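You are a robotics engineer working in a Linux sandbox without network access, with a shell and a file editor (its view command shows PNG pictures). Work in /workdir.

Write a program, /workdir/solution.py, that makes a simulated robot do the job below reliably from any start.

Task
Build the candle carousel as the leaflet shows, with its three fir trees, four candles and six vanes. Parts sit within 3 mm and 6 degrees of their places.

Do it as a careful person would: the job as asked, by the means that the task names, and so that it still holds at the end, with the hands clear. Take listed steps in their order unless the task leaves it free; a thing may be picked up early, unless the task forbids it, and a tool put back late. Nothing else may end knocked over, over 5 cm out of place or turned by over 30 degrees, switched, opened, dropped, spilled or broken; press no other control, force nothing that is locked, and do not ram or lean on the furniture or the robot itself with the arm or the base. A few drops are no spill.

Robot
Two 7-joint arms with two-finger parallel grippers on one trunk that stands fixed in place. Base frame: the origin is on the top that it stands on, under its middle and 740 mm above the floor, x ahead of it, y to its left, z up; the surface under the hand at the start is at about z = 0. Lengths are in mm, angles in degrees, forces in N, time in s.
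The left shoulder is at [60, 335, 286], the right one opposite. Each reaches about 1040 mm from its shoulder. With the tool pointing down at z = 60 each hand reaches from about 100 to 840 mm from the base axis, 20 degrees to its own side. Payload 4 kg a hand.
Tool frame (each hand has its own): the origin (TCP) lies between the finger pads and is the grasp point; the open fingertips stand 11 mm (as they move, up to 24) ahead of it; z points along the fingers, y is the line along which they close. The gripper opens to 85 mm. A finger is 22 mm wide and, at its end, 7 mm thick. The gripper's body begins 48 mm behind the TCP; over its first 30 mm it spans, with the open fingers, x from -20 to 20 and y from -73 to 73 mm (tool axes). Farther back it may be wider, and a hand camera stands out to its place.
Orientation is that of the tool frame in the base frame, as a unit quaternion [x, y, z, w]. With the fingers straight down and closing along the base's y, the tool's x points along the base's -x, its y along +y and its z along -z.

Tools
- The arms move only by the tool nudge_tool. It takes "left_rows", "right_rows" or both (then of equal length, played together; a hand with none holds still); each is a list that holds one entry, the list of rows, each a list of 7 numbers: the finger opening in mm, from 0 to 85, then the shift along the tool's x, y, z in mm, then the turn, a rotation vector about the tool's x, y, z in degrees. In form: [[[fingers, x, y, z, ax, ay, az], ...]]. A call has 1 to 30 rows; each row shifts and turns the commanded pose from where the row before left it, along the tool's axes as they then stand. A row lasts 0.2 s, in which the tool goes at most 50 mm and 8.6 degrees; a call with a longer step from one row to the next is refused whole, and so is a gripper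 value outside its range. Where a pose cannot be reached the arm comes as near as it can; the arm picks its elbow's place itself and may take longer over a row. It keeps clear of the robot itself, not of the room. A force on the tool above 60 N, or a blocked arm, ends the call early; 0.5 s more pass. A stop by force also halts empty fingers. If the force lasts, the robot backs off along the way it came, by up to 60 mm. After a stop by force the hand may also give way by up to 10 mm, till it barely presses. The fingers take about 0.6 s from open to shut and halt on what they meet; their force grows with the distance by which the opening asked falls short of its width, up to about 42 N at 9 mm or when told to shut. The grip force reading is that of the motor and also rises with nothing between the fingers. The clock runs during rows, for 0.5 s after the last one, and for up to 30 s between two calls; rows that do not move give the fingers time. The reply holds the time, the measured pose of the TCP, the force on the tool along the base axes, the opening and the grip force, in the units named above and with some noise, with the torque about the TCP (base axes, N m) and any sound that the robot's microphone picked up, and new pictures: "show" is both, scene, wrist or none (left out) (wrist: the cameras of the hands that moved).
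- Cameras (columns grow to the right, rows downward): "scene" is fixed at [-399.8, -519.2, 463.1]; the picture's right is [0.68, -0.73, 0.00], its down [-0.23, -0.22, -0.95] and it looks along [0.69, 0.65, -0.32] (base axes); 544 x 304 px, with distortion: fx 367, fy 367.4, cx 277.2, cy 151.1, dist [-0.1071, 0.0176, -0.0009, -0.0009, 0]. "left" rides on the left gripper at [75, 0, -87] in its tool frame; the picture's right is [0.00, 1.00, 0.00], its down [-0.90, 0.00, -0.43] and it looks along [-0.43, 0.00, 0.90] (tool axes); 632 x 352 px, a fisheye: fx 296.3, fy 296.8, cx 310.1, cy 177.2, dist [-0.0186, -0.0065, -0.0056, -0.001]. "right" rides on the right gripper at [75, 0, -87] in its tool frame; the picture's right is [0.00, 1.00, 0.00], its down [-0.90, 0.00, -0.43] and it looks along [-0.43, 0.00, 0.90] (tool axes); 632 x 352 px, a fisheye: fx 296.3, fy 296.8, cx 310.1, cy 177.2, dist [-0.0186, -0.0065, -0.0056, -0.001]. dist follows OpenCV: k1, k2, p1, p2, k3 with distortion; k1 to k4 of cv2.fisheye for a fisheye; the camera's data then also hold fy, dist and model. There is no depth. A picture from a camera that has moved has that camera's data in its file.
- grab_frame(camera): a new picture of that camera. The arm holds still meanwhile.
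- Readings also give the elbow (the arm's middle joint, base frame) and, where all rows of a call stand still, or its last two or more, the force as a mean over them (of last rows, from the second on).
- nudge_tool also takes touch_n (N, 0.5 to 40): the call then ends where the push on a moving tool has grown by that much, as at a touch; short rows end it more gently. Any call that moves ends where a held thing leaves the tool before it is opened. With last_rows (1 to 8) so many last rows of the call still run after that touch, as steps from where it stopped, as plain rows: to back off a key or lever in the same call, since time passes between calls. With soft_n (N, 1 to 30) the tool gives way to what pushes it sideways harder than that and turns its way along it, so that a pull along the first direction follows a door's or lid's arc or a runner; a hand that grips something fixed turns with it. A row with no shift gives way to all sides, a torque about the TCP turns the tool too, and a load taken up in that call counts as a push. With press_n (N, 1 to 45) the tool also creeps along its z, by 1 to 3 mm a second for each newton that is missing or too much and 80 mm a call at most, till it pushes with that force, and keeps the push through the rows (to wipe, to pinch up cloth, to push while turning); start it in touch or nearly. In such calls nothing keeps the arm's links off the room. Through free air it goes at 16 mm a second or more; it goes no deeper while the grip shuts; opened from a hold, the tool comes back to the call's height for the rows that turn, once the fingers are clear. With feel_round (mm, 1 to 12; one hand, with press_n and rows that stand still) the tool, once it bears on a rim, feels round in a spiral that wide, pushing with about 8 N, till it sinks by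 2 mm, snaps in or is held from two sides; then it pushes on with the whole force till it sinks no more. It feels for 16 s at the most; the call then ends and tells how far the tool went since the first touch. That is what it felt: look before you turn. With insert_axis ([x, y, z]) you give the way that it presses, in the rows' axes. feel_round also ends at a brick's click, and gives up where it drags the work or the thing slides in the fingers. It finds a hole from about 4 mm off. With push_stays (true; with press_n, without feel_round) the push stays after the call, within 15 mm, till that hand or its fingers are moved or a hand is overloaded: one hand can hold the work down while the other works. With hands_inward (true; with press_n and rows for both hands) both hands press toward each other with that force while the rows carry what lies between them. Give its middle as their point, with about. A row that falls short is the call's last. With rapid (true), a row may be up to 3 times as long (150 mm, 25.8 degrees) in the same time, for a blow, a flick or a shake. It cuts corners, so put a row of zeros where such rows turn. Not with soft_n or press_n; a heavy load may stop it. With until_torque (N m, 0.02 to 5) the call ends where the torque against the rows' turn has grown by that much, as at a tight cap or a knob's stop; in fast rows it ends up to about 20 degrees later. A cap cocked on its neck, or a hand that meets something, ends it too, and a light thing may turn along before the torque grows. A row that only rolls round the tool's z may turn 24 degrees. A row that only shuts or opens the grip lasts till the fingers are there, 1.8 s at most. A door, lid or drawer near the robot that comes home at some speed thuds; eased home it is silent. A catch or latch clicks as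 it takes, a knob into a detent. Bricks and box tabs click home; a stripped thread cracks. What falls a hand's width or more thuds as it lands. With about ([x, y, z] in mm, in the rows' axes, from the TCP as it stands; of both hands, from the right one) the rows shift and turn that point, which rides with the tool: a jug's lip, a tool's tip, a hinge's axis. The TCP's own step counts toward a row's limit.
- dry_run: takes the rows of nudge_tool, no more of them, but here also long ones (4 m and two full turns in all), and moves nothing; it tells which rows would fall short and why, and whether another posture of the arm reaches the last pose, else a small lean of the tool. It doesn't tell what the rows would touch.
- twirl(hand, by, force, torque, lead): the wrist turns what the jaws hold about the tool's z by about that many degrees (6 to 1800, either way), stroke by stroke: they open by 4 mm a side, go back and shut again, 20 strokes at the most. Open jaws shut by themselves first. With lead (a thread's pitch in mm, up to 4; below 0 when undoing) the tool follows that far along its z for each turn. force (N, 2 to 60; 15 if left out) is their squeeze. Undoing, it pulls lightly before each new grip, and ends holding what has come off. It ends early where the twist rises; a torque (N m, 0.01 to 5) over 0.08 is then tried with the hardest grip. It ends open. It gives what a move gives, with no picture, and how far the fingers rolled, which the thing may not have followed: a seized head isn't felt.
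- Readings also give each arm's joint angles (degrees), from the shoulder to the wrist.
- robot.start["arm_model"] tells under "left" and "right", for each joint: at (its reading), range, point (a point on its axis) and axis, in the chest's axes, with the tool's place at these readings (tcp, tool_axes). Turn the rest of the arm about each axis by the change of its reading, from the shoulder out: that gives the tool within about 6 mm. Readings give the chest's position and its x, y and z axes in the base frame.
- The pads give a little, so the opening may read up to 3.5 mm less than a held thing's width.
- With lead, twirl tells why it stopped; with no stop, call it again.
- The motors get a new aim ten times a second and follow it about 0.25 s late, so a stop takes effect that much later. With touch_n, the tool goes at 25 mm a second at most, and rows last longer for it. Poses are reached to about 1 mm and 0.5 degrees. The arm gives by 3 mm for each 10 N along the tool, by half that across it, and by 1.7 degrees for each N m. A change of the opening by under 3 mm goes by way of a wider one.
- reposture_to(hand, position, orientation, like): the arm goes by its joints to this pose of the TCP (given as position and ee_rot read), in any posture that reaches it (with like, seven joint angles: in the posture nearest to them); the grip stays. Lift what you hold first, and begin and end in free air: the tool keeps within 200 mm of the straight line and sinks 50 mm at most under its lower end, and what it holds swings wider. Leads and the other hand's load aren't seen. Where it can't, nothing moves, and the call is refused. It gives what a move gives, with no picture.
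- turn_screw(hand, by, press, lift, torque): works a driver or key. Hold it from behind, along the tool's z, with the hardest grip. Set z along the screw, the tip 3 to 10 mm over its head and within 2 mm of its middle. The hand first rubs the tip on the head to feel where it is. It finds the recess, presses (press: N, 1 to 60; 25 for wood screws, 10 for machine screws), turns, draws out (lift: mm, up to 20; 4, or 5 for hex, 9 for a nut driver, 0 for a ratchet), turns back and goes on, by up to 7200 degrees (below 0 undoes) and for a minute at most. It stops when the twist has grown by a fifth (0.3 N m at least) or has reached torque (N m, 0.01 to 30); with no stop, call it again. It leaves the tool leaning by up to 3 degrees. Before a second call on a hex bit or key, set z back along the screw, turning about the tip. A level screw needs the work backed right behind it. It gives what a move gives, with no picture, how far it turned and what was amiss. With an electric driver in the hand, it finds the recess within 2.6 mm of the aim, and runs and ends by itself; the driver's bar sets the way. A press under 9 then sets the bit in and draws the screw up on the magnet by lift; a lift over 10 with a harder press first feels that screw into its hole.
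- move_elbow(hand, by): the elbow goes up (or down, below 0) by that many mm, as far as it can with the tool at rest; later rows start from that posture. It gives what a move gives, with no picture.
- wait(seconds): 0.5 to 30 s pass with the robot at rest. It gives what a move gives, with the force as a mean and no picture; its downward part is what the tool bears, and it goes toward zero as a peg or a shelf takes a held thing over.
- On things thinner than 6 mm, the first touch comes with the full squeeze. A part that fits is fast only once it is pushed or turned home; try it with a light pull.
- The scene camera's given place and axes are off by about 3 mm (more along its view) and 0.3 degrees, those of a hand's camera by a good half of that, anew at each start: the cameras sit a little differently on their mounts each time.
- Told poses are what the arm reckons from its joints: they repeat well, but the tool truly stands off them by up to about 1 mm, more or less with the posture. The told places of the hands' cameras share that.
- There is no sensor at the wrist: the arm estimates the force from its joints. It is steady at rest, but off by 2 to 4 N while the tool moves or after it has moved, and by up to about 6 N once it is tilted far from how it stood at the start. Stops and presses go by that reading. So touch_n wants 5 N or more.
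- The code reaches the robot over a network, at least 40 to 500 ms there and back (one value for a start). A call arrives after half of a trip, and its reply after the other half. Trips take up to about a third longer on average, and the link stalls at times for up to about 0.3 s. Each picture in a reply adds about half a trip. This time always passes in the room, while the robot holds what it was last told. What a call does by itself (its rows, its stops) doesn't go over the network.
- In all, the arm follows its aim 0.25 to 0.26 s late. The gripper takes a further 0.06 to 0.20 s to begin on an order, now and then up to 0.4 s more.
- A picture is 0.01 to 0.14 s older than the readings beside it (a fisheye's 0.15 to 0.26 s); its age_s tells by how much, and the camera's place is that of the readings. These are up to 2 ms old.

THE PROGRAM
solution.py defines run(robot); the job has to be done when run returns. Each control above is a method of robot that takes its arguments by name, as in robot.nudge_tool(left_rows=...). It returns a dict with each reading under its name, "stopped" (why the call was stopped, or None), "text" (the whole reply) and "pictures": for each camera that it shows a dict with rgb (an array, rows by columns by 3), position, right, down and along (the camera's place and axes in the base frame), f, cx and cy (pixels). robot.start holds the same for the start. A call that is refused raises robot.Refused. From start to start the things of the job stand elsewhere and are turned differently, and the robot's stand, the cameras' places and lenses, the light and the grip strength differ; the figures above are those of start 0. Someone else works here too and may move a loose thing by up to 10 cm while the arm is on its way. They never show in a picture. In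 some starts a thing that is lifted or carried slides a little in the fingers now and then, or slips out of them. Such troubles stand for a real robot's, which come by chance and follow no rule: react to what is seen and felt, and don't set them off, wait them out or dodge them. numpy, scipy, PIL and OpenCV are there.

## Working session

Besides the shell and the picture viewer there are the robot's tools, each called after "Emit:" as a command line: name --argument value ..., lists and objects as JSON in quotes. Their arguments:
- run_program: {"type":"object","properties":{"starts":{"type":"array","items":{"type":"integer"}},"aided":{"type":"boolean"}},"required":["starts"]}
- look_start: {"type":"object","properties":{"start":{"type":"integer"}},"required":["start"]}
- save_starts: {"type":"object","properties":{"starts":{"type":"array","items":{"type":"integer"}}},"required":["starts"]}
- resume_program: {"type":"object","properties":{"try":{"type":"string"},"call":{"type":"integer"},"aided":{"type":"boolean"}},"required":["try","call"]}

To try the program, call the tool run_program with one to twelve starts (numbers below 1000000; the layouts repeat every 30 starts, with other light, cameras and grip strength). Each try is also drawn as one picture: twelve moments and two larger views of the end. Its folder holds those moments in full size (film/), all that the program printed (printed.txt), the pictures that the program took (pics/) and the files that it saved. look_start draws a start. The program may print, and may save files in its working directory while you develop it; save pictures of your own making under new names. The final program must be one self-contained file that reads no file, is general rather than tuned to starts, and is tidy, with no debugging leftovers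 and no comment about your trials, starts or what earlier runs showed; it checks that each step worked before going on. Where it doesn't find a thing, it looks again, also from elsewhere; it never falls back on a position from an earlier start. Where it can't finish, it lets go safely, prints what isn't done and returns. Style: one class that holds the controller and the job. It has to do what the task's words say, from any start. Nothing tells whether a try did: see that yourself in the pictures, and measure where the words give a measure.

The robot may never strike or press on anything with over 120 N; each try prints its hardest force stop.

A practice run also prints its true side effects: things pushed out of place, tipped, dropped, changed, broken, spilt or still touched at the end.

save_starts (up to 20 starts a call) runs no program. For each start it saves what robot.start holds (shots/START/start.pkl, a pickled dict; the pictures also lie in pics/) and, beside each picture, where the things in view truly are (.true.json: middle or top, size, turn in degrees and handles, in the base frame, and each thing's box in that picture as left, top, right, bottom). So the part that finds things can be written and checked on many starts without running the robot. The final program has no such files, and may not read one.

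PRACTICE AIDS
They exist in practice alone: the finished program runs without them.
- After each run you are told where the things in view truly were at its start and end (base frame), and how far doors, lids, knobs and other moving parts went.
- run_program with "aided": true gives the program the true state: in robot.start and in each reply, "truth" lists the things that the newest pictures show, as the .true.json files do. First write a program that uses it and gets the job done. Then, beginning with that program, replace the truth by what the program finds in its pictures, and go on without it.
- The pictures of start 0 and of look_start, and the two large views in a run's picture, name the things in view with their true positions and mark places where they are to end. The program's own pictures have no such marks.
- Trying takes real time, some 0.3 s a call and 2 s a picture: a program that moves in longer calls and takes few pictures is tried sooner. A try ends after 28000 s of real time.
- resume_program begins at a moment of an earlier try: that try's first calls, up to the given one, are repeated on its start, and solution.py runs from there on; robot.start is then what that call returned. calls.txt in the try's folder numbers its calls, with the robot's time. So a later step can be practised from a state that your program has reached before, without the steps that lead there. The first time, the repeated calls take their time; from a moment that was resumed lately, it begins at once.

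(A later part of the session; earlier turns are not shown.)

Emit:
run_program --starts '[83,84,85,86,87,88,89,60,65,69,80,82]'

```text
start 83: the program ran to its end; ended at 1663 s after 785 calls; force stops 0; side effects: none; picture: runs/015_start83/film.png
truly, at the start (base frame, mm): carousel base middle [402.0, 142.0, 112.0], turned -91.0 degrees; carousel turntable middle [301.0, -85.0, 17.0], turned -84.0 degrees; wooden fir tree middle [493.0, -293.0, 35.0], turned -175.0 degrees; wooden fir tree middle [690.0, -127.0, 35.0], turned 83.0 degrees; wooden fir tree middle [450.0, -157.0, 35.0], turned 166.0 degrees; brass candle socket middle [172.0, -244.0, 15.0], turned 92.0 degrees; small red candle middle [93.0, 65.0, 47.0], turned -56.0 degrees; brass candle socket middle [266.0, -265.0, 15.0], turned -60.0 degrees; small red candle middle [121.0, 24.0, 47.0], turned -56.0 degrees; brass candle socket middle [479.0, -228.0, 15.0], turned 174.0 degrees; small red candle middle [149.0, -18.0, 47.0], turned -56.0 degrees; brass candle socket middle [505.0, -67.0, 15.0], turned -88.0 degrees; small red candle middle [177.0, -59.0, 47.0], turned -56.0 degrees; turned column middle [657.0, 450.0, 55.0], turned 65.0 degrees; fan hub middle [485.0, 369.0, 21.0], turned -85.0 degrees; fan vane middle [214.0, 558.0, 11.0], turned -173.0 degrees
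truly, at the end (base frame, mm): carousel base middle [402.0, 143.0, 112.0], turned -91.0 degrees; carousel turntable middle [402.0, 143.0, 49.0], turned -30.0 degrees; wooden fir tree middle [402.0, 187.0, 71.0], turned -116.0 degrees; wooden fir tree middle [438.0, 122.0, 71.0], turned 172.0 degrees; wooden fir tree middle [364.0, 122.0, 71.0], turned -104.0 degrees; brass candle socket middle [466.0, 78.0, 31.0], turned -38.0 degrees; brass candle socket middle [337.0, 209.0, 31.0], turned 10.0 degrees; brass candle socket middle [335.0, 79.0, 31.0], turned -9.0 degrees; small red candle middle [337.0, 210.0, 63.0], turned 33.0 degrees; brass candle socket middle [468.0, 208.0, 31.0], turned -35.0 degrees; small red candle middle [336.0, 79.0, 63.0], turned 4.0 degrees; turned column middle [402.0, 143.0, 121.0], turned 3.0 degrees; fan hub middle [402.0, 143.0, 197.0], turned -91.0 degrees; fan vane middle [469.0, 180.0, 198.0], turned 29.0 degrees; fan vane middle [468.0, 103.0, 198.0], turned -31.0 degrees; fan vane middle [404.0, 220.0, 198.0], turned 89.0 degrees

start 84: the program ran to its end; ended at 1303 s after 706 calls; force stops 0; side effects: none; picture: runs/015_start84/film.png
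truly, at the start (base frame, mm): carousel base middle [390.0, -66.0, 112.0], turned -83.0 degrees; carousel turntable middle [460.0, -278.0, 17.0], turned -89.0 degrees; wooden fir tree middle [303.0, -492.0, 35.0], turned 53.0 degrees; wooden fir tree middle [561.0, -423.0, 35.0], turned -134.0 degrees; wooden fir tree middle [74.0, -233.0, 35.0], turned 74.0 degrees; brass candle socket middle [306.0, 105.0, 15.0], turned -67.0 degrees; small red candle middle [257.0, -267.0, 47.0], turned -90.0 degrees; brass candle socket middle [358.0, -344.0, 15.0], turned -32.0 degrees; small red candle middle [257.0, -317.0, 47.0], turned -90.0 degrees; brass candle socket middle [479.0, -395.0, 15.0], turned -172.0 degrees; small red candle middle [257.0, -367.0, 47.0], turned -90.0 degrees; brass candle socket middle [220.0, -166.0, 15.0], turned 56.0 degrees; small red candle middle [258.0, -417.0, 47.0], turned -90.0 degrees; turned column middle [102.0, 215.0, 55.0], turned -57.0 degrees; fan hub middle [185.0, 93.0, 21.0], turned -173.0 degrees; fan vane middle [200.0, 258.0, 11.0], turned 132.0 degrees
truly, at the end (base frame, mm): carousel base middle [390.0, -66.0, 112.0], turned -83.0 degrees; carousel turntable middle [390.0, -66.0, 49.0], turned -23.0 degrees; wooden fir tree middle [355.0, -92.0, 71.0], turned 180.0 degrees; wooden fir tree middle [384.0, -23.0, 71.0], turned -7.0 degrees; wooden fir tree middle [429.0, -83.0, 71.0], turned -9.0 degrees; brass candle socket middle [447.0, 6.0, 31.0], turned 61.0 degrees; small red candle middle [317.0, -10.0, 63.0], turned -53.0 degrees; brass candle socket middle [317.0, -10.0, 31.0], turned 105.0 degrees; small red candle middle [447.0, 6.0, 63.0], turned -24.0 degrees; brass candle socket middle [333.0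, -139.0, 31.0], turned -1.0 degrees; small red candle middle [334.0, -138.0, 63.0], turned 7.0 degrees; brass candle socket middle [462.0, -123.0, 31.0], turned 14.0 degrees; small red candle middle [463.0, -124.0, 63.0], turned -84.0 degrees; turned column middle [390.0, -66.0, 121.0], turned 71.0 degrees; fan hub middle [390.0, -66.0, 197.0], turned -172.0 degrees; fan vane middle [361.0, -138.0, 198.0], turned -112.0 degrees

start 85: the program ran to its end; ended at 1690 s after 822 calls; force stops 0; side effects: none; picture: runs/015_start85/film.png
truly, at the start (base frame, mm): carousel base middle [383.0, 33.0, 112.0], turned -92.0 degrees; carousel turntable middle [445.0, -212.0, 17.0], turned 102.0 degrees; wooden fir tree middle [589.0, -300.0, 35.0], turned 87.0 degrees; wooden fir tree middle [574.0, -243.0, 35.0], turned 159.0 degrees; wooden fir tree middle [410.0, -334.0, 35.0], turned -169.0 degrees; brass candle socket middle [159.0, 100.0, 15.0], turned -1.0 degrees; small red candle middle [281.0, -157.0, 47.0], turned -94.0 degrees; brass candle socket middle [173.0, 26.0, 15.0], turned -35.0 degrees; small red candle middle [278.0, -207.0, 47.0], turned -94.0 degrees; brass candle socket middle [181.0, -37.0, 15.0], turned 38.0 degrees; small red candle middle [275.0, -256.0, 47.0], turned -94.0 degrees; brass candle socket middle [697.0, -339.0, 15.0], turned -69.0 degrees; small red candle middle [272.0, -306.0, 47.0], turned -94.0 degrees; turned column middle [651.0, 311.0, 55.0], turned -104.0 degrees; fan hub middle [479.0, 220.0, 21.0], turned -169.0 degrees; fan vane middle [325.0, 512.0, 11.0], turned 94.0 degrees
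truly, at the end (base frame, mm): carousel base middle [383.0, 33.0, 112.0], turned -92.0 degrees; carousel turntable middle [383.0, 33.0, 49.0], turned -159.0 degrees; wooden fir tree middle [342.0, 18.0, 71.0], turned 168.0 degrees; wooden fir tree middle [417.0, 6.0, 71.0], turned 29.0 degrees; wooden fir tree middle [390.0, 76.0, 71.0], turned -57.0 degrees; brass candle socket middle [319.0, 101.0, 31.0], turned 50.0 degrees; small red candle middle [315.0, -28.0, 63.0], turned -96.0 degrees; brass candle socket middle [451.0, 96.0, 31.0], turned 50.0 degrees; small red candle middle [444.0, -34.0, 63.0], turned -96.0 degrees; brass candle socket middle [445.0, -34.0, 31.0], turned 6.0 degrees; small red candle middle [319.0, 101.0, 63.0], turned -6.0 degrees; brass candle socket middle [315.0, -29.0, 31.0], turned 20.0 degrees; small red candle middle [451.0, 96.0, 63.0], turned -155.0 degrees; turned column middle [383.0, 33.0, 121.0], turned -158.0 degrees; fan hub middle [383.0, 33.0, 197.0], turned 149.0 degrees; fan vane middle [382.0, -45.0, 198.0], turned -91.0 degrees

start 86: the program ran to its end; ended at 1223 s after 654 calls; force stops 0; side effects: none; picture: runs/015_start86/film.png
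truly, at the start (base frame, mm): carousel base middle [361.0, 546.0, 112.0], turned -88.0 degrees; carousel turntable middle [448.0, 339.0, 17.0], turned 100.0 degrees; wooden fir tree middle [190.0, 288.0, 35.0], turned -10.0 degrees; wooden fir tree middle [492.0, 208.0, 35.0], turned 97.0 degrees; wooden fir tree middle [499.0, 115.0, 35.0], turned 25.0 degrees; brass candle socket middle [144.0, 478.0, 15.0], turned 3.0 degrees; small red candle middle [311.0, 378.0, 47.0], turned -84.0 degrees; brass candle socket middle [174.0, 412.0, 15.0], turned -60.0 degrees; small red candle middle [316.0, 329.0, 47.0], turned -84.0 degrees; brass candle socket middle [584.0, 239.0, 15.0], turned -107.0 degrees; small red candle middle [321.0, 279.0, 47.0], turned -84.0 degrees; brass candle socket middle [394.0, 146.0, 15.0], turned -51.0 degrees; small red candle middle [327.0, 229.0, 47.0], turned -84.0 degrees; turned column middle [500.0, 857.0, 55.0], turned 133.0 degrees; fan hub middle [634.0, 869.0, 21.0], turned 44.0 degrees; fan vane middle [146.0, 979.0, 11.0], turned 170.0 degrees
truly, at the end (base frame, mm): carousel base middle [361.0, 547.0, 112.0], turned -88.0 degrees; carousel turntable middle [361.0, 546.0, 49.0], turned 151.0 degrees; wooden fir tree middle [398.0, 569.0, 71.0], turned 52.0 degrees; wooden fir tree middle [322.0, 567.0, 71.0], turned -145.0 degrees; wooden fir tree middle [362.0, 503.0, 71.0], turned -124.0 degrees; brass candle socket middle [428.0, 484.0, 31.0], turned -85.0 degrees; small red candle middle [428.0, 484.0, 63.0], turned -53.0 degrees; brass candle socket middle [293.0, 609.0, 31.0], turned 20.0 degrees; small red candle middle [423.0, 614.0, 63.0], turned -81.0 degrees; brass candle socket middle [423.0, 614.0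, 31.0], turned -13.0 degrees; small red candle middle [293.0, 608.0, 63.0], turned -81.0 degrees; brass candle socket middle [298.0, 479.0, 31.0], turned 132.0 degrees; small red candle middle [298.0, 478.0, 63.0], turned -52.0 degrees; turned column middle [361.0, 546.0, 121.0], turned 116.0 degrees; fan hub middle [361.0, 546.0, 197.0], turned 5.0 degrees; fan vane middle [394.0, 616.0, 198.0], turned 65.0 degrees

start 87: the program ran to its end; ended at 1336 s after 738 calls; force stops 0; side effects: none; picture: runs/015_start87/film.png
truly, at the start (base frame, mm): carousel base middle [398.0, 188.0, 112.0], turned -96.0 degrees; carousel turntable middle [390.0, -53.0, 17.0], turned -94.0 degrees; wooden fir tree middle [553.0, -180.0, 35.0], turned -116.0 degrees; wooden fir tree middle [368.0, -172.0, 35.0], turned -6.0 degrees; wooden fir tree middle [198.0, -229.0, 35.0], turned -6.0 degrees; brass candle socket middle [106.0, -71.0, 15.0], turned 52.0 degrees; small red candle middle [257.0, -1.0, 47.0], turned -85.0 degrees; brass candle socket middle [446.0, -187.0, 15.0], turned 164.0 degrees; small red candle middle [261.0, -51.0, 47.0], turned -85.0 degrees; brass candle socket middle [92.0, -234.0, 15.0], turned 19.0 degrees; small red candle middle [265.0, -101.0, 47.0], turned -85.0 degrees; brass candle socket middle [463.0, -274.0, 15.0], turned -143.0 degrees; small red candle middle [270.0, -150.0, 47.0], turned -85.0 degrees; turned column middle [348.0, 512.0, 55.0], turned -75.0 degrees; fan hub middle [629.0, 463.0, 21.0], turned 48.0 degrees; fan vane middle [137.0, 205.0, 11.0], turned 108.0 degrees
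truly, at the end (base frame, mm): carousel base middle [398.0, 188.0, 112.0], turned -96.0 degrees; carousel turntable middle [398.0, 188.0, 49.0], turned -67.0 degrees; wooden fir tree middle [355.0, 193.0, 71.0], turned 118.0 degrees; wooden fir tree middle [415.0, 149.0, 71.0], turned -164.0 degrees; brass candle socket middle [469.0, 247.0, 31.0], turned 80.0 degrees; small red candle middle [457.0, 117.0, 63.0], turned -30.0 degrees; brass candle socket middle [457.0, 117.0, 31.0], turned 71.0 degrees; small red candle middle [326.0, 129.0, 63.0], turned -90.0 degrees; brass candle socket middle [339.0, 260.0, 31.0], turned 45.0 degrees; small red candle middle [470.0, 248.0, 63.0], turned 30.0 degrees; brass candle socket middle [326.0, 129.0, 31.0], turned 2.0 degrees; small red candle middle [339.0, 260.0, 63.0], turned 29.0 degrees; turned column middle [397.0, 189.0, 121.0], turned -111.0 degrees; fan hub middle [397.0, 188.0, 197.0], turned -6.0 degrees; fan vane middle [429.0, 118.0, 198.0], turned -66.0 degrees; fan vane middle [443.0, 251.0, 198.0], turned 54.0 degrees

start 88: the program ran to its end; ended at 1427 s after 749 calls; force stops 0; side effects: none; picture: runs/015_start88/film.png
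truly, at the start (base frame, mm): carousel base middle [357.0, -14.0, 112.0], turned -90.0 degrees; carousel turntable middle [412.0, -245.0, 17.0], turned -89.0 degrees; wooden fir tree middle [558.0, -254.0, 35.0], turned 61.0 degrees; wooden fir tree middle [591.0, -431.0, 35.0], turned -131.0 degrees; wooden fir tree middle [81.0, -220.0, 35.0], turned -142.0 degrees; brass candle socket middle [159.0, -41.0, 15.0], turned 138.0 degrees; small red candle middle [219.0, -237.0, 47.0], turned -67.0 degrees; brass candle socket middle [405.0, -436.0, 15.0], turned -8.0 degrees; small red candle middle [239.0, -283.0, 47.0], turned -67.0 degrees; brass candle socket middle [503.0, -344.0, 15.0], turned -86.0 degrees; small red candle middle [259.0, -329.0, 47.0], turned -67.0 degrees; brass candle socket middle [211.0, -167.0, 15.0], turned 92.0 degrees; small red candle middle [278.0, -375.0, 47.0], turned -67.0 degrees; turned column middle [380.0, 379.0, 55.0], turned -174.0 degrees; fan hub middle [601.0, 278.0, 21.0], turned 175.0 degrees; fan vane middle [266.0, 399.0, 11.0], turned 164.0 degrees
truly, at the end (base frame, mm): carousel base middle [357.0, -14.0, 112.0], turned -90.0 degrees; carousel turntable middle [357.0, -14.0, 49.0], turned -30.0 degrees; wooden fir tree middle [394.0, -36.0, 71.0], turned 91.0 degrees; wooden fir tree middle [319.0, -35.0, 71.0], turned -41.0 degrees; wooden fir tree middle [357.0, 29.0, 71.0], turned -112.0 degrees; brass candle socket middle [422.0, 51.0, 31.0], turned -83.0 degrees; small red candle middle [423.0, 52.0, 63.0], turned -7.0 degrees; brass candle socket middle [292.0, -80.0, 31.0], turned 142.0 degrees; small red candle middle [423.0, -80.0, 63.0], turned -157.0 degrees; brass candle socket middle [292.0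, 51.0, 31.0], turned 64.0 degrees; small red candle middle [292.0, -80.0, 63.0], turned -67.0 degrees; brass candle socket middle [423.0, -80.0, 31.0], turned 97.0 degrees; small red candle middle [291.0, 52.0, 63.0], turned 83.0 degrees; fan hub middle [356.0, -14.0, 197.0], turned 91.0 degrees; fan vane middle [289.0, 24.0, 198.0], turned 151.0 degrees; fan vane middle [290.0, -53.0, 198.0], turned -149.0 degrees

start 89: the program ran to its end; ended at 1256 s after 660 calls; force stops 0; side effects: none; picture: runs/015_start89/film.png
truly, at the start (base frame, mm): carousel base middle [327.0, 88.0, 112.0], turned -92.0 degrees; carousel turntable middle [388.0, -131.0, 17.0], turned -103.0 degrees; wooden fir tree middle [611.0, -187.0, 35.0], turned 71.0 degrees; wooden fir tree middle [391.0, -295.0, 35.0], turned 73.0 degrees; wooden fir tree middle [399.0, -365.0, 35.0], turned -72.0 degrees; brass candle socket middle [268.0, -185.0, 15.0], turned -156.0 degrees; small red candle middle [166.0, -27.0, 47.0], turned -103.0 degrees; brass candle socket middle [283.0, -295.0, 15.0], turned 148.0 degrees; small red candle middle [155.0, -76.0, 47.0], turned -103.0 degrees; brass candle socket middle [481.0, -275.0, 15.0], turned -140.0 degrees; small red candle middle [144.0, -124.0, 47.0], turned -103.0 degrees; brass candle socket middle [33.0, -242.0, 15.0], turned 59.0 degrees; small red candle middle [133.0, -173.0, 47.0], turned -103.0 degrees; turned column middle [442.0, 422.0, 55.0], turned -42.0 degrees; fan hub middle [454.0, 310.0, 21.0], turned -90.0 degrees; fan vane middle [147.0, 481.0, 11.0], turned -138.0 degrees
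truly, at the end (base frame, mm): carousel base middle [326.0, 87.0, 112.0], turned -91.0 degrees; carousel turntable middle [326.0, 87.0, 49.0], turned -62.0 degrees; wooden fir tree middle [347.0, 49.0, 71.0], turned 129.0 degrees; wooden fir tree middle [283.0, 88.0, 71.0], turned -168.0 degrees; wooden fir tree middle [349.0, 124.0, 71.0], turned -102.0 degrees; brass candle socket middle [260.0, 23.0, 31.0], turned 172.0 degrees; small red candle middle [260.0, 23.0, 63.0], turned -74.0 degrees; brass candle socket middle [390.0, 20.0, 31.0], turned 84.0 degrees; small red candle middle [390.0, 20.0, 63.0], turned -44.0 degrees; brass candle socket middle [393.0, 150.0, 31.0], turned -82.0 degrees; small red candle middle [394.0, 151.0, 63.0], turned -14.0 degrees; brass candle socket middle [262.0, 154.0, 31.0], turned 177.0 degrees; small red candle middle [262.0, 155.0, 63.0], turned -14.0 degrees; turned column middle [326.0, 87.0, 121.0], turned -105.0 degrees; fan hub middle [326.0, 87.0, 197.0], turned 177.0 degrees; fan vane middle [291.0, 156.0, 198.0], turned 117.0 degrees

start 60: the program ran to its end; ended at 1416 s after 720 calls; force stops 0; side effects: none; picture: runs/015_start60/film.png
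truly, at the start (base frame, mm): carousel base middle [380.0, 181.0, 112.0], turned -90.0 degrees; carousel turntable middle [457.0, -91.0, 17.0], turned -87.0 degrees; wooden fir tree middle [569.0, -281.0, 35.0], turned -174.0 degrees; wooden fir tree middle [414.0, -299.0, 35.0], turned 0.0 degrees; wooden fir tree middle [343.0, -102.0, 35.0], turned -3.0 degrees; brass candle socket middle [282.0, -173.0, 15.0], turned 47.0 degrees; small red candle middle [130.0, 27.0, 47.0], turned -56.0 degrees; brass candle socket middle [370.0, -194.0, 15.0], turned -7.0 degrees; small red candle middle [158.0, -14.0, 47.0], turned -56.0 degrees; brass candle socket middle [296.0, 6.0, 15.0], turned 145.0 degrees; small red candle middle [186.0, -55.0, 47.0], turned -56.0 degrees; brass candle socket middle [620.0, -164.0, 15.0], turned -147.0 degrees; small red candle middle [214.0, -97.0, 47.0], turned -56.0 degrees; turned column middle [465.0, 515.0, 55.0], turned 34.0 degrees; fan hub middle [493.0, 371.0, 21.0], turned -98.0 degrees; fan vane middle [195.0, 352.0, 11.0], turned -94.0 degrees
truly, at the end (base frame, mm): carousel base middle [380.0, 181.0, 112.0], turned -90.0 degrees; carousel turntable middle [379.0, 181.0, 49.0], turned -92.0 degrees; wooden fir tree middle [342.0, 204.0, 71.0], turned -56.0 degrees; wooden fir tree middle [378.0, 138.0, 71.0], turned 179.0 degrees; wooden fir tree middle [417.0, 201.0, 71.0], turned -35.0 degrees; brass candle socket middle [446.0, 245.0, 31.0], turned 135.0 degrees; small red candle middle [445.0, 115.0, 63.0], turned -26.0 degrees; brass candle socket middle [314.0, 115.0, 31.0], turned 142.0 degrees; small red candle middle [446.0, 246.0, 63.0], turned 34.0 degrees; brass candle socket middle [445.0, 115.0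, 31.0], turned -153.0 degrees; small red candle middle [315.0, 115.0, 63.0], turned -26.0 degrees; small red candle middle [315.0, 247.0, 63.0], turned 94.0 degrees; turned column middle [379.0, 181.0, 121.0], turned 6.0 degrees; fan hub middle [379.0, 180.0, 197.0], turned -91.0 degrees; fan vane middle [447.0, 218.0, 198.0], turned 29.0 degrees; fan vane middle [381.0, 258.0, 198.0], turned 89.0 degrees

start 65: the program ran to its end; ended at 1404 s after 705 calls; force stops 0; side effects: none; picture: runs/015_start65/film.png
truly, at the start (base frame, mm): carousel base middle [394.0, 353.0, 112.0], turned -96.0 degrees; carousel turntable middle [631.0, 17.0, 17.0], turned -154.0 degrees; wooden fir tree middle [347.0, 135.0, 35.0], turned -42.0 degrees; wooden fir tree middle [448.0, 2.0, 35.0], turned -97.0 degrees; wooden fir tree middle [119.0, 43.0, 35.0], turned 88.0 degrees; brass candle socket middle [288.0, -32.0, 15.0], turned 63.0 degrees; small red candle middle [212.0, 256.0, 47.0], turned -116.0 degrees; brass candle socket middle [325.0, 69.0, 15.0], turned -153.0 degrees; small red candle middle [190.0, 211.0, 47.0], turned -116.0 degrees; brass candle socket middle [276.0, 185.0, 15.0], turned -7.0 degrees; small red candle middle [168.0, 166.0, 47.0], turned -116.0 degrees; brass candle socket middle [478.0, -90.0, 15.0], turned 72.0 degrees; small red candle middle [147.0, 121.0, 47.0], turned -116.0 degrees; turned column middle [158.0, 746.0, 55.0], turned 73.0 degrees; fan hub middle [504.0, 560.0, 21.0], turned -90.0 degrees; fan vane middle [189.0, 404.0, 11.0], turned 49.0 degrees
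truly, at the end (base frame, mm): carousel base middle [394.0, 353.0, 112.0], turned -96.0 degrees; carousel turntable middle [395.0, 353.0, 49.0], turned -157.0 degrees; wooden fir tree middle [429.0, 327.0, 71.0], turned 11.0 degrees; wooden fir tree middle [355.0, 336.0, 71.0], turned -8.0 degrees; brass candle socket middle [336.0, 425.0, 31.0], turned -124.0 degrees; small red candle middle [452.0, 280.0, 63.0], turned -151.0 degrees; brass candle socket middle [466.0, 410.0, 31.0], turned -43.0 degrees; small red candle middle [467.0, 410.0, 63.0], turned -122.0 degrees; brass candle socket middle [452.0, 280.0, 31.0], turned 78.0 degrees; small red candle middle [336.0, 426.0, 63.0], turned -1.0 degrees; brass candle socket middle [323.0, 295.0, 31.0], turned -121.0 degrees; small red candle middle [323.0, 295.0, 63.0], turned -151.0 degrees; turned column middle [394.0, 353.0, 121.0], turned 16.0 degrees; fan hub middle [394.0, 353.0, 197.0], turned -135.0 degrees; fan vane middle [339.0, 299.0, 198.0], turned -135.0 degrees; fan vane middle [414.0, 278.0, 198.0], turned -75.0 degrees

start 69: the program ran to its end; ended at 11546 s after 6890 calls; force stops 0; side effects: carousel vane holder tipped; carousel vane holder was pushed out of place; picture: runs/015_start69/film.png
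truly, at the start (base frame, mm): carousel base middle [279.0, 105.0, 112.0], turned 88.0 degrees; carousel turntable middle [469.0, -130.0, 17.0], turned -90.0 degrees; wooden fir tree middle [457.0, 81.0, 35.0], turned 176.0 degrees; wooden fir tree middle [356.0, -372.0, 35.0], turned 4.0 degrees; wooden fir tree middle [237.0, -95.0, 35.0], turned -2.0 degrees; brass candle socket middle [441.0, 211.0, 15.0], turned 90.0 degrees; small red candle middle [311.0, -57.0, 47.0], turned -97.0 degrees; brass candle socket middle [368.0, -112.0, 15.0], turned 85.0 degrees; small red candle middle [305.0, -107.0, 47.0], turned -97.0 degrees; brass candle socket middle [410.0, -306.0, 15.0], turned -35.0 degrees; small red candle middle [299.0, -157.0, 47.0], turned -97.0 degrees; brass candle socket middle [606.0, -192.0, 15.0], turned -90.0 degrees; small red candle middle [294.0, -207.0, 47.0], turned -97.0 degrees; turned column middle [596.0, 447.0, 55.0], turned 28.0 degrees; fan hub middle [474.0, 379.0, 21.0], turned -9.0 degrees; fan vane middle [230.0, 450.0, 11.0], turned 180.0 degrees
truly, at the end (base frame, mm): carousel base middle [238.0, 80.0, 112.0], turned 95.0 degrees; carousel turntable middle [238.0, 80.0, 49.0], turned 128.0 degrees; wooden fir tree middle [222.0, 39.0, 71.0], turned 154.0 degrees; wooden fir tree middle [211.0, 114.0, 71.0], turned 43.0 degrees; wooden fir tree middle [281.0, 86.0, 71.0], turned -144.0 degrees; brass candle socket middle [297.0, 150.0, 31.0], turned 95.0 degrees; small red candle middle [308.0, 20.0, 63.0], turned -91.0 degrees; brass candle socket middle [308.0, 20.0, 31.0], turned 58.0 degrees; small red candle middle [178.0, 9.0, 63.0], turned -6.0 degrees; brass candle socket middle [178.0, 9.0, 31.0], turned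 -152.0 degrees; small red candle middle [297.0, 149.0, 63.0], turned -61.0 degrees; brass candle socket middle [167.0, 139.0, 31.0], turned -56.0 degrees; small red candle middle [167.0, 139.0, 63.0], turned -4.0 degrees; turned column middle [237.0, 80.0, 121.0], turned -48.0 degrees; fan hub middle [238.0, 80.0, 197.0], turned -64.0 degrees; fan vane middle [230.0, 450.0, 11.0], turned 180.0 degrees

start 80: the program ran to its end; ended at 1467 s after 680 calls; force stops 0; side effects: none; picture: runs/015_start80/film.png
truly, at the start (base frame, mm): carousel base middle [402.0, 358.0, 112.0], turned -83.0 degrees; carousel turntable middle [429.0, 145.0, 17.0], turned 87.0 degrees; wooden fir tree middle [332.0, 72.0, 35.0], turned -175.0 degrees; wooden fir tree middle [556.0, 48.0, 35.0], turned -126.0 degrees; wooden fir tree middle [263.0, -95.0, 35.0], turned 101.0 degrees; brass candle socket middle [429.0, 30.0, 15.0], turned 147.0 degrees; small red candle middle [256.0, 177.0, 47.0], turned -91.0 degrees; brass candle socket middle [163.0, -19.0, 15.0], turned 63.0 degrees; small red candle middle [255.0, 127.0, 47.0], turned -91.0 degrees; brass candle socket middle [154.0, 60.0, 15.0], turned -94.0 degrees; small red candle middle [254.0, 77.0, 47.0], turned -91.0 degrees; brass candle socket middle [506.0, -81.0, 15.0], turned 179.0 degrees; small red candle middle [253.0, 27.0, 47.0], turned -91.0 degrees; turned column middle [525.0, 728.0, 55.0], turned 113.0 degrees; fan hub middle [614.0, 702.0, 21.0], turned -21.0 degrees; fan vane middle [150.0, 472.0, 11.0], turned 14.0 degrees
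truly, at the end (base frame, mm): carousel base middle [403.0, 358.0, 112.0], turned -83.0 degrees; carousel turntable middle [402.0, 358.0, 49.0], turned 97.0 degrees; wooden fir tree middle [442.0, 341.0, 71.0], turned -139.0 degrees; wooden fir tree middle [397.0, 401.0, 71.0], turned 61.0 degrees; wooden fir tree middle [368.0, 331.0, 71.0], turned -71.0 degrees; brass candle socket middle [475.0, 301.0, 31.0], turned -145.0 degrees; small red candle middle [476.0, 301.0, 63.0], turned -24.0 degrees; brass candle socket middle [330.0, 414.0, 31.0], turned 180.0 degrees; small red candle middle [460.0, 431.0, 63.0], turned 6.0 degrees; brass candle socket middle [460.0, 430.0, 31.0], turned 59.0 degrees; small red candle middle [346.0, 285.0, 63.0], turned -84.0 degrees; brass candle socket middle [346.0, 285.0, 31.0], turned -4.0 degrees; small red candle middle [330.0, 414.0, 63.0], turned -54.0 degrees; turned column middle [403.0, 358.0, 121.0], turned 90.0 degrees; fan hub middle [403.0, 358.0, 197.0], turned -83.0 degrees; fan vane middle [341.0, 311.0, 198.0], turned -143.0 degrees

start 82: the program ran to its end; ended at 701 s after 338 calls; force stops 0; side effects: none; picture: runs/015_start82/film.png
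truly, at the start (base frame, mm): carousel base middle [323.0, 176.0, 112.0], turned -5.0 degrees; carousel turntable middle [400.0, -33.0, 17.0], turned -96.0 degrees; wooden fir tree middle [65.0, -159.0, 35.0], turned -69.0 degrees; wooden fir tree middle [283.0, -237.0, 35.0], turned 53.0 degrees; wooden fir tree middle [540.0, -171.0, 35.0], turned 69.0 degrees; brass candle socket middle [145.0, 194.0, 15.0], turned 167.0 degrees; small red candle middle [232.0, 9.0, 47.0], turned -91.0 degrees; brass candle socket middle [412.0, -201.0, 15.0], turned -20.0 degrees; small red candle middle [231.0, -41.0, 47.0], turned -91.0 degrees; brass candle socket middle [492.0, -263.0, 15.0], turned 141.0 degrees; small red candle middle [230.0, -91.0, 47.0], turned -91.0 degrees; brass candle socket middle [149.0, 267.0, 15.0], turned 26.0 degrees; small red candle middle [229.0, -141.0, 47.0], turned -91.0 degrees; turned column middle [480.0, 478.0, 55.0], turned -13.0 degrees; fan hub middle [344.0, 620.0, 21.0], turned -142.0 degrees; fan vane middle [215.0, 581.0, 29.0], turned 92.0 degrees
truly, at the end (base frame, mm): carousel base middle [323.0, 176.0, 112.0], turned -5.0 degrees; carousel turntable middle [323.0, 177.0, 49.0], turned -97.0 degrees; wooden fir tree middle [288.0, 202.0, 71.0], turned 16.0 degrees; wooden fir tree middle [363.0, 194.0, 71.0], turned 16.0 degrees; wooden fir tree middle [318.0, 134.0, 71.0], turned -118.0 degrees; brass candle socket middle [382.0, 105.0, 31.0], turned -167.0 degrees; small red candle middle [232.0, 9.0, 47.0], turned -91.0 degrees; brass candle socket middle [252.0, 118.0, 31.0], turned 125.0 degrees; small red candle middle [231.0, -41.0, 47.0], turned -91.0 degrees; brass candle socket middle [492.0, -263.0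, 15.0], turned 141.0 degrees; small red candle middle [230.0, -91.0, 47.0], turned -91.0 degrees; brass candle socket middle [394.0, 236.0, 31.0], turned 141.0 degrees; small red candle middle [229.0, -141.0, 47.0], turned -91.0 degrees; turned column middle [480.0, 478.0, 55.0], turned -13.0 degrees; fan hub middle [344.0, 620.0, 21.0], turned -142.0 degrees; fan vane middle [215.0, 581.0, 29.0], turned 92.0 degrees
```

```bash
cd /workdir; python3 st.py 015:8[0-9] 015:60 015:65 | cut -c1-150
```

```text
== 015_start60
  486 grip vane 0.67 [0.4 0.  4.3] [-2.2 -3.4  0.8]
  576 grip vane 0.93 [3.5 0.  0.4] [ 0.2  3.3 -0.3]
  667 grip vane 0.94 [-4.1  0.   3.6] [-1.8 -0.9  0.6]
  717 !! inspected: least 0.63 candle, highest 1.9 socket vanes [182.8 182.7 182.7 183.4 183.5 183.6]
  720 !! The carousel is built.
  END 1416 s sim, 1594 s real, 720 calls | in 20 meet 12 setd 0 ref 0 vane@403:0.4/9 vane@473:-0.6/9 vane@585:0.4/9
== 015_start65
  39 !! Setback: the left hand did not get hold of the turntable
  61 SEEK got 0.88 [575.4 59.1 1.1] [-34.5 0. -0. ] cpu 20
  368 locate hub 0.84 [0.3 0.6 0.3] [-0.  -0.  -6.2]
  702 locate vane 0.43 [-2.  -2.4  1.7] [-0.  0.  0.]
  702 !! inspected: least 0.43 vane, highest 1.5 socket vanes [182.1 183.2 182.8 183. 182.4 182.5]
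  705 !! The carousel is built.
  END 1404 s sim, 1561 s real, 705 calls | in 20 meet 10 setd 0 ref 0 vane@420:0.3/9 vane@473:-1.0/9 vane@576:-0.3/24 vane@632:-0.4/9
== 015_start80
  55 SEEK got 0.77 [429.2 145.5 0.5] [-40.5 -0. 0. ] cpu 24
  238 locate socket 0.41 [ 0.2 -0.5  0.5] [-0.  0. -0.]
  575 grip vane 0.77 [ 1.2 -0.1 -1.3] [-0.4  5.5  0.3]
  599 grip vane 0.92 [3.2 0.1 0. ] [-0.1  8.5 -0.1]
  677 !! inspected: least 0.55 candle, highest 1.1 socket vanes [183.2 182.3 182.1 182.1 182.4 182.8]
  680 !! The carousel is built.
  END 1467 s sim, 1617 s real, 680 calls | in 20 meet 10 setd 0 ref 0 vane@467:-0.5/9 vane@611:0.5/9
== 015_start82
  c1 2s l gl [432.7 329.4 400. ] err [-0.6 0. 0.9] F [-0.5 -0.8 -1.1] gap 85.3 !!arm -132
  c6 16s l rep [393.3 364. 455.7] err [-0.4 -0. -0.1] F [-0.7 -0.5 1.5] gap 85.3 !!arm -124
  c7 19s l rep [361.5 359.7 490.5] err [0. 0.7 0. ] F [-1. 0.4 -0.8] gap 85.3 !!arm -68
  c8 23s l rep [348.6 342.1 493.8] err [ 0.2 -0.2 -0.2] F [-1.2 0.5 1.9] gap 85.3 !!arm -8
  202 !! SHOVE socket [ 491.4 -263.1 -0.8] [ 0. -0. -0.] False cpu 4
  202 !! Setback: no hand can get at the socket
  218 SEEK got 0.71 [ 491.5 -263.3 -0.4] [-0. -0. -0.] cpu 3
  218 !! SHOVE socket [ 491.5 -263.3 -0.4] [-0. -0. -0.] False cpu 4
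  218 !! Setback: no hand can get at the socket
  227 SEEK got 0.69 [ 491.5 -263.3 -0.5] [-0. -0. -0.] cpu 2
  227 !! SHOVE socket [ 491.5 -263.3 -0.5] [-0. -0. -0.] False cpu 4
  227 !! Setback: no hand can get at the socket
  236 SEEK got 0.71 [ 491.6 -263.3 -0.5] [-0. 0. -0.] cpu 2
  236 !! SHOVE socket [ 491.6 -263.3 -0.5] [-0. 0. -0.] False cpu 4
  245 SEEK got 0.72 [ 491.6 -263.4 -0.7] [-0. -0. -0.] cpu 2
  245 !! SHOVE socket [ 491.6 -263.4 -0.7] [-0. -0. -0.] False cpu 4
  254 SEEK got 0.75 [ 491.5 -263.2 -0.8] [-0. 0. -0.] cpu 2
  254 !! SHOVE socket [ 491.5 -263.2 -0.8] [-0. 0. -0.] False cpu 4
  263 SEEK got 0.74 [ 491.6 -263.4 -0.4] [-0. -0. -0.] cpu 2
  263 !! SHOVE socket [ 491.6 -263.4 -0.4] [-0. -0. -0.] False cpu 4
  272 SEEK got 0.70 [ 491.5 -263.4 -0.3] [-0. -0. -0.] cpu 2
  272 !! SHOVE socket [ 491.5 -263.4 -0.3] [-0. -0. -0.] False cpu 4
  281 SEEK got 0.72 [ 491.5 -263.3 -0.4] [-0. 0. -0.] cpu 2
  281 !! SHOVE socket [ 491.5 -263.3 -0.4] [-0. 0. -0.] False cpu 4
  290 SEEK got 0.73 [ 491.5 -263.3 -0.6] [-0. -0. -0.] cpu 2
  290 !! SHOVE socket [ 491.5 -263.3 -0.6] [-0. -0. -0.] False cpu 4
  299 SEEK got 0.73 [ 491.5 -263.2 -0.5] [-0. -0. -0.] cpu 2
  299 !! SHOVE socket [ 491.5 -263.2 -0.5] [-0. -0. -0.] False cpu 4
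  308 SEEK got 0.71 [ 491.6 -263.3 -0.7] [-0. -0. -0.] cpu 2
  308 !! SHOVE socket [ 491.6 -263.3 -0.7] [-0. -0. -0.] False cpu 4
  317 SEEK got 0.71 [ 491.4 -263.2 -0.5] [-0. -0. -0.] cpu 2
  317 !! SHOVE socket [ 491.4 -263.2 -0.5] [-0. -0. -0.] False cpu 4
  326 SEEK got 0.71 [ 491.5 -263.4 -0.4] [-0. -0. -0.] cpu 3
  326 !! SHOVE socket [ 491.5 -263.4 -0.4] [-0. -0. -0.] False cpu 5
  335 SEEK got 0.70 [ 491.5 -263.3 -0.4] [ 0. -0. -0.] cpu 3
  335 !! SHOVE socket [ 491.5 -263.3 -0.4] [ 0. -0. -0.] False cpu 5
  338 !! Not done: 1 x socket, 4 x candle, 1 x column, 1 x hub, 6 x vane not in place.
  END 701 s sim, 870 s real, 338 calls | in 7 meet 0 setd 0 ref 0
== 015_start83
  c1 2s l gl [444. 313.6 400. ] err [-0.4 0. 0.1] F [ 0.7 1.8 -1.2] gap 85.3 !!arm -50
  c6 17s l rep [447.1 307.5 377.7] err [-0.5 -0.2 0.4] F [1. 1.1 0.6] gap 85.3 !!arm 3
  156 !! Setback: the right hand did not get hold of the socket
  170 SEEK got 0.80 [ 523.5 -180.2 -0. ] [ 0. -0. 0.] cpu 3
  c204 453s l gl {'touch_n': 9} [ 171.7 -244.9 40.6] err [-0.1 0.7 -0.7] F [0.4 2.4 2.7] gap 47.6 !!arm 7
  c205 454s l gl [ 171.7 -244.9 40.6] err [ 0.3 0.3 -0.5] F [0.1 1.7 1.4] gap 29.3 !!arm 7
  601 grip vane 0.86 [ 2.7  0.3 -4.1] [ 0.3  1.8 -0. ]
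  783 !! inspected: least 0.48 socket, highest 1.2 socket vanes [183.4 183.4 182.5 182.6 182.8 182.3]
  785 !! The carousel is built.
  END 1663 s sim, 1833 s real, 785 calls | in 20 meet 14 setd 0 ref 0 candle@310:-2.6/3 vane@551:-1.7/9 vane@637:0.2/9 vane@757:-0.7/9
== 015_start84
  45 grip turntable 0.78 [ 3.2 -0.   2. ] [-0.5 -1.1 -0.7]
  221 locate socket 0.38 [0.7 0.3 0.7] [-0.  0.  0.]
  350 grip hub 0.93 [-0.1 -0.   4. ] [0.1 0.1 1. ]
  663 grip vane 0.37 [-0.  -0.  -0.6] [ 0.   0.7 -0.3]
  704 !! inspected: least 0.52 candle, highest 1.1 socket vanes [182.5 181.8 182. 181.7 182.8 181.6]
  706 !! The carousel is built.
  END 1303 s sim, 1489 s real, 706 calls | in 20 meet 10 setd 0 ref 0 socket@170:-1.3/9 vane@418:-0.3/9 vane@549:-0.5/9 vane@589:0.2/9
== 015_start85
  c49 134s r gl {'touch_n': 9} [373.2 33.6 67.5] err [-0.2 0.1 3.2] F [-2.6 -0.5 3.6] gap 26.1 !!arm 11
  c50 136s r gl [373. 33.7 70.7] err [ 0. -0.2 0. ] F [-1.5 0. -2.5] gap 36.3 !!arm 11
  52 locate turntable 0.80 [ 1.5 -0.2 -0.9] [-0.   0.  -6.1]
  c495 947s r gl [165.6 378.4 99.9] err [ 0.5 -0.8 -0.5] F [-0.9 0.6 -2.1] gap 26.1 !!arm -30
  c496 948s r gl {'touch_n': 9} [165.6 378.4 29.9] err [ 0.1 -0.6 70. ] F [-0.7 0.6 -2. ] gap 26.1 !!arm -30
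  496 !! Setback: the right hand did not get to its goal:
  c497 950s r gl [165.7 377.8 169.9] err [-0.2 0.3 0.2] F [ 0.1 0.7 -0.9] gap 26.1 !!arm -5
  568 grip vane 0.54 [2.2 0.5 1.2] [-1.3 -4.6  1.8]
  577 grip vane 0.53 [-2.5 -0.7  3. ] [ -0.  -29.6   0.1]
  582 !! Setback: the right hand did not get hold of the vane
  590 grip vane 0.31 [  4.    0.3 -16.1] [-0.4 37.4 -0.9]
  593 !! Setback: the right hand did not get to its goal:
  595 grip vane 0.38 [-0.  -0.1 -0. ] [-0.1  0.2 -0.4]
  604 grip vane 0.63 [-6.3 -0.7 -9.7] [-0.4 42.4  0.8]
  c606 1183s r gl [ 266.8 -108.3 115.4] err [ 0.6 -2.2 30.4] F [-0.7 -0.4 -2.4] gap 24.9 stopped in row the arm was blocked (forearm on !!arm -14
!! Setback: the right hand did not get to its goal: stopped in row 8 (right hand): the arm was blocked (forearm on something outside); the commanded p
  606 !! Setback: the right hand did not get to its goal: stopped in row 8 (right hand): the arm was blocked (forearm on something outside); the comma
  616 grip vane 0.62 [-10.1  -0.1  -7.6] [ 0.3 31.5 -0. ]
  c618 1223s r gl [196.6 -64.5 148.6] err [23.7 0.9 0.4] F [ 0. -0.9 -1.7] gap 24.9 !!arm 4
  618 !! Setback: the right hand did not get to its goal:
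  619 grip vane 0.50 [-6.  -0.   4.1] [-0.2  9.3  0.1]
  624 !! Setback: there is no free way for the right hand
  625 grip vane 0.56 [12.4 -0.3  8.2] [  0.6 -32.7  -0.7]
  638 grip vane 0.62 [-1.  -0.5  2.5] [-0.8 14.8 -0.2]
  651 LAYDOWN
  679 SEEK got 0.62 [ 472.1 -268.9 7. ] [ 9.3 -90. 0. ] cpu 6
  c690 1401s r gl {'touch_n': 9} [166.3 378.2 29.9] err [ 1.1 -0.4 47.6] F [ 1.8 0.6 -1. ] gap 26.1 !!arm -37
  c691 1402s r gl [167.4 377.8 147.5] err [ 0.9 -1. 0.6] F [ 0.2 1.5 -1.9] gap 26.1 !!arm -17
  697 !! Setback: there is no free way for the left hand
  697 !! SHOVE vane [186.2 360.9 4.8] [ 94.8 -5.1 -82. ] False cpu 0
  c705 1435s r gl {'touch_n': 9} [165.5 378.7 29.9] err [ 0.4 -0.3 55.4] F [ 1.3 -0.5 0.1] gap 26.1 !!arm -30
  c706 1437s r gl [165.9 378.4 155.3] err [0.2 0. 0.6] F [ 0.2 -1.4 -1.8] gap 26.1 !!arm -8
  c707 1440s r rep [175.2 368.7 141. ] err [-0.6 0.1 -0.1] F [-0.3 -0.3 0. ] gap 26.1 !!arm -2
  c708 1444s r rep [181.4 364.6 118.1] err [ 0.1 -0.2 -0.8] F [-0.6 1. -1.2] gap 26.1 !!arm 14
  c714 1456s r gl {'touch_n': 9} [166.5 378.2 29.8] err [ 0.3 0.1 32.5] F [ 1. 1.3 -0.4] gap 26.1 !!arm -36
  c715 1458s r gl [166.8 378.3 132.3] err [ 0.2 -0.3 0.3] F [-0.2 -1.3 0. ] gap 26.1 !!arm -19
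  715 !! Setback: there is no free way for the right hand
  716 !! Setback: there is no free way for the right hand
  c717 1462s r gl [166.8 378.3 132.3] err [ 0.3 -0.2 0.6] F [-0.9 -1.2 0.7] gap 21.9 !!arm -19
  c718 1464s r rep [196.3 362. 123.3] err [ 0.5 0.1 -0.4] F [-1.2 -1.9 -1.4] gap 21.9 !!arm -3
  c719 1466s r rep [213.3 347.7 100.7] err [ 0.5 0.2 -0.2] F [ 0.7 -1.2 -0.2] gap 21.9 !!arm 14
  759 !! SHOVE vane [ 472.1 -268.9 7. ] [ 9.3 -90. 0. ] False cpu 0
  820 !! inspected: least 0.51 socket, highest 1.3 socket vanes [182.9 184.2 183.7 183.3 182.6 183.5]
  822 !! The carousel is built.
  END 1690 s sim, 1884 s real, 822 calls | in 20 meet 15 setd 0 ref 3 vane@357:-0.6/9 vane@478:-0.4/9
== 015_start86
  544 grip vane 0.75 [ 0.3 -0.2  3.5] [ 0.6  3.3 -0.2]
  652 !! inspected: least 0.50 candle, highest 1.6 socket vanes [182.6 182.6 181. 182.3 181.5 182.3]
  654 !! The carousel is built.
  END 1223 s sim, 1391 s real, 654 calls | in 20 meet 10 setd 0 ref 0 column@322:2.6/6 vane@577:-0.1/9
== 015_start87
  c153 310s l gl {'touch_n': 9} [105.8 -71. 40.3] err [ 0.6 -0.1 0.1] F [0.1 1.5 1.4] gap 48.4 !!arm 15
  c154 311s l gl [105.8 -71. 40.3] err [0.6 0. 0.1] F [0. 1.5 1.4] gap 29.7 !!arm 15
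  570 grip vane 0.82 [ 1.   0.  -3.5] [ 0.4  1.  -0.3]
  735 !! inspected: least 0.47 tree, highest 1.7 tree vanes [183. 180.3 182.9 181.3 181.9 181.2]
  738 !! The carousel is built.
  END 1336 s sim, 1531 s real, 738 calls | in 20 meet 12 setd 0 ref 0 socket@256:-0.2/42 vane@491:-2.0/9
== 015_start88
  334 locate hub 0.44 [ 1.4  0.9 -0.4] [ 0.   0.  -0.2]
  627 grip vane 0.85 [-2.9 -0.4 -2. ] [ 0.4 -0.4 -0.3]
  690 grip vane 0.84 [-2.8 -0.4 -2.2] [ 0.4 -1.7 -0.2]
  747 !! inspected: least 0.63 turntable, highest 1.5 tree vanes [183.2 183.2 182.5 183.3 182.5 182.5]
  749 !! The carousel is built.
  END 1427 s sim, 1698 s real, 749 calls | in 20 meet 12 setd 0 ref 0 vane@472:-0.7/9 vane@591:-0.2/9 vane@660:-0.1/9
== 015_start89
  c1 1s l gl [452.5 302.5 400. ] err [ 0.2 -0.7 0.7] F [ 1.2 0.4 -0.6] gap 85.1 !!arm -46
  c6 15s l rep [453.3 296. 378.2] err [ 0.1 0.1 -0.1] F [ 0.7 0.9 -0.9] gap 85.1 !!arm 8
 found socket 0.28 [ 32.3 -242.7 -1. ] [-0. 0. -0.]
  c47 126s r gl {'touch_n': 9} [315.6 86. 65.7] err [-0.1 -0.1 4.8] F [ 2.4 0.1 -0.4] gap 26.0 stopped in row the force on the tool changed b !!arm -1
  c48 127s r gl [315.7 86.1 70.5] err [-1.9 -0.3 0.2] F [-0.3 -0.7 -1.1] gap 36.3 !!arm -10
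  c49 128s r gl [313.8 85.8 100.7] err [ 0. -0.9 0.1] F [-0.7 0.3 -2.3] gap 36.3 !!arm 13
  c289 534s l gl {'touch_n': 9} [ 132.7 -173.4 77.6] err [ 0.2 0.7 -0.4] F [ 0.7 2.3 -0.1] gap 32.3 !!arm 9
  c290 535s l gl [ 132.7 -173.4 77.6] err [0.2 0.4 0.8] F [1.2 2. 0.1] gap 13.6 !!arm 9
  443 locate vane 0.32 [-25.3 -10.1  -0.1] [-0.2  0.   3.4]
  445 locate vane 0.94 [-1.2  7.9  0.7] [ 0.1 -0.  -1.7]
  658 !! inspected: least 0.59 candle, highest 1.4 socket vanes [182.5 182.2 183.4 182.7 183.1 182.8]
  660 !! The carousel is built.
  END 1256 s sim, 1465 s real, 660 calls | in 20 meet 8 setd 0 ref 0 socket@189:0.1/9 vane@409:-1.1/9 vane@463:-1.1/9 vane@576:-0.6/9
```

```bash
cd /workdir && python3 st.py 015:69 | cut -c1-130 | head -30; grep -n -m8 "found\|walls" runs/015_start69/log.txt
```

```text
== 015_start69
  c1 2s l gl [449. 306.5 400. ] err [ 0.4 0.1 -0.3] F [-0.7 0.1 -0.3] gap 85.1 !!arm -58
  c6 16s l rep [451.9 298.8 375.3] err [-0. -0.2 -0.3] F [-0.3 -1.5 -1.8] gap 85.1 !!arm 0
  c82 188s l gl {'touch_n': 9} [232.6 -92.9 52.1] err [ 0.4 -0.4 -1.3] F [-1.3 -1.2 -1.4] gap 44.5 !!arm 13
  c83 190s l gl [232.6 -92.9 52.1] err [ 0.2 -0.7 -0.3] F [-0.7 -1.7 3.1] gap 25.6 !!arm 14
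  347 locate hub 0.88 [ 0.5 -0.5 -0.5] [0.  0.  6.7]
  511 grip vane 0.76 [-15.1  -0.2  11. ] [  0.4 -24.2  -0.2]
  514 grip vane 0.90 [-13.7  -0.5  -7.3] [ -0.1 -29.5  -0.3]
  514 locate hub 0.03 [0. 0. 0.] [0. 0. 0.]
  514 !! Setback: the hub is not where it should be
  528 locate base 0.06 [0. 0. 0.] [0. 0. 0.]
  551 !! Setback: the hub is not to be seen
  587 !! Setback: the vane is not to be seen
  623 !! Setback: the vane is not to be seen
  659 !! Setback: the vane is not to be seen
  693 SEEK got 0.22 [238.5 80.3 -0.9] [ 0. -0. 0.] cpu 4
  704 locate base 0.18 [0. 0. 0.] [0. 0. 0.]
  727 SEEK got 0.22 [237.5 81. 47.2] [108.5 5.4 174.7] cpu 18
  740 locate turntable 0.19 [0. 0. 0.] [0. 0. 0.]
  763 !! Setback: the tree is not to be seen
  799 !! Setback: the tree is not to be seen
  834 !! Setback: the tree is not to be seen
  868 !! Setback: the column is not to be seen
  904 SEEK got 0.39 [293.8 151.5 19.6] [0.4 7.9 2.9] cpu 6
  917 locate socket 0.22 [ 0.5 -0.4  0.1] [ 0. -0. -0.]
  940 SEEK got 0.40 [297.8 151.9 22.4] [-0. 0.4 2.3] cpu 2
  974 SEEK got 0.29 [305.2 16. 18.8] [ 0.3 5. -8. ] cpu 4
  985 locate socket 0.34 [-0.  -0.   0.3] [0. 0. 0.]
  985 SEEK got 0.40 [308. 22.1 18.2] [0. 0.5 2. ] cpu 2
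  994 locate socket 0.35 [ 0.6 -0.2 -0.2] [ 0. -0.  0.]
32:walls 755.0 690.0
33: found leaflet 0.52 [549.8  95.4   0. ] [0. 0. 0.]
34: found base 0.84 [280.2 104.7   0.9] [-1.7 -0.   0. ]
35: found vane rack 0.67 [319.3 390.3   0. ] [-177.5    0.    -0. ]
36: found candle rack 0.49 [ 302.7 -132.1   -0.1] [-96.5   0.   -0. ]
37: found turntable 0.82 [ 470.2 -130.3    1. ] [30.1  0.   0. ]
38: found hub 0.79 [474.6 379.2   0.9] [-8.5  0.  -0. ]
39: found column 0.80 [596.9 446.6  -0.6] [-0. -0.  0.]Traceback (most recent call last):
  File "/workdir/st.py", line 22, in <module>
    elif l.startswith('!!') or l.startswith('SEEK') or l.startswith('LAY') or l.startswith('DROP'): print(' ',c,l.rstrip()[:170])
                                                                                                    ~~~~~^^^^^^^^^^^^^^^^^^^^^^^^
BrokenPipeError: [Errno 32] Broken pipe
```

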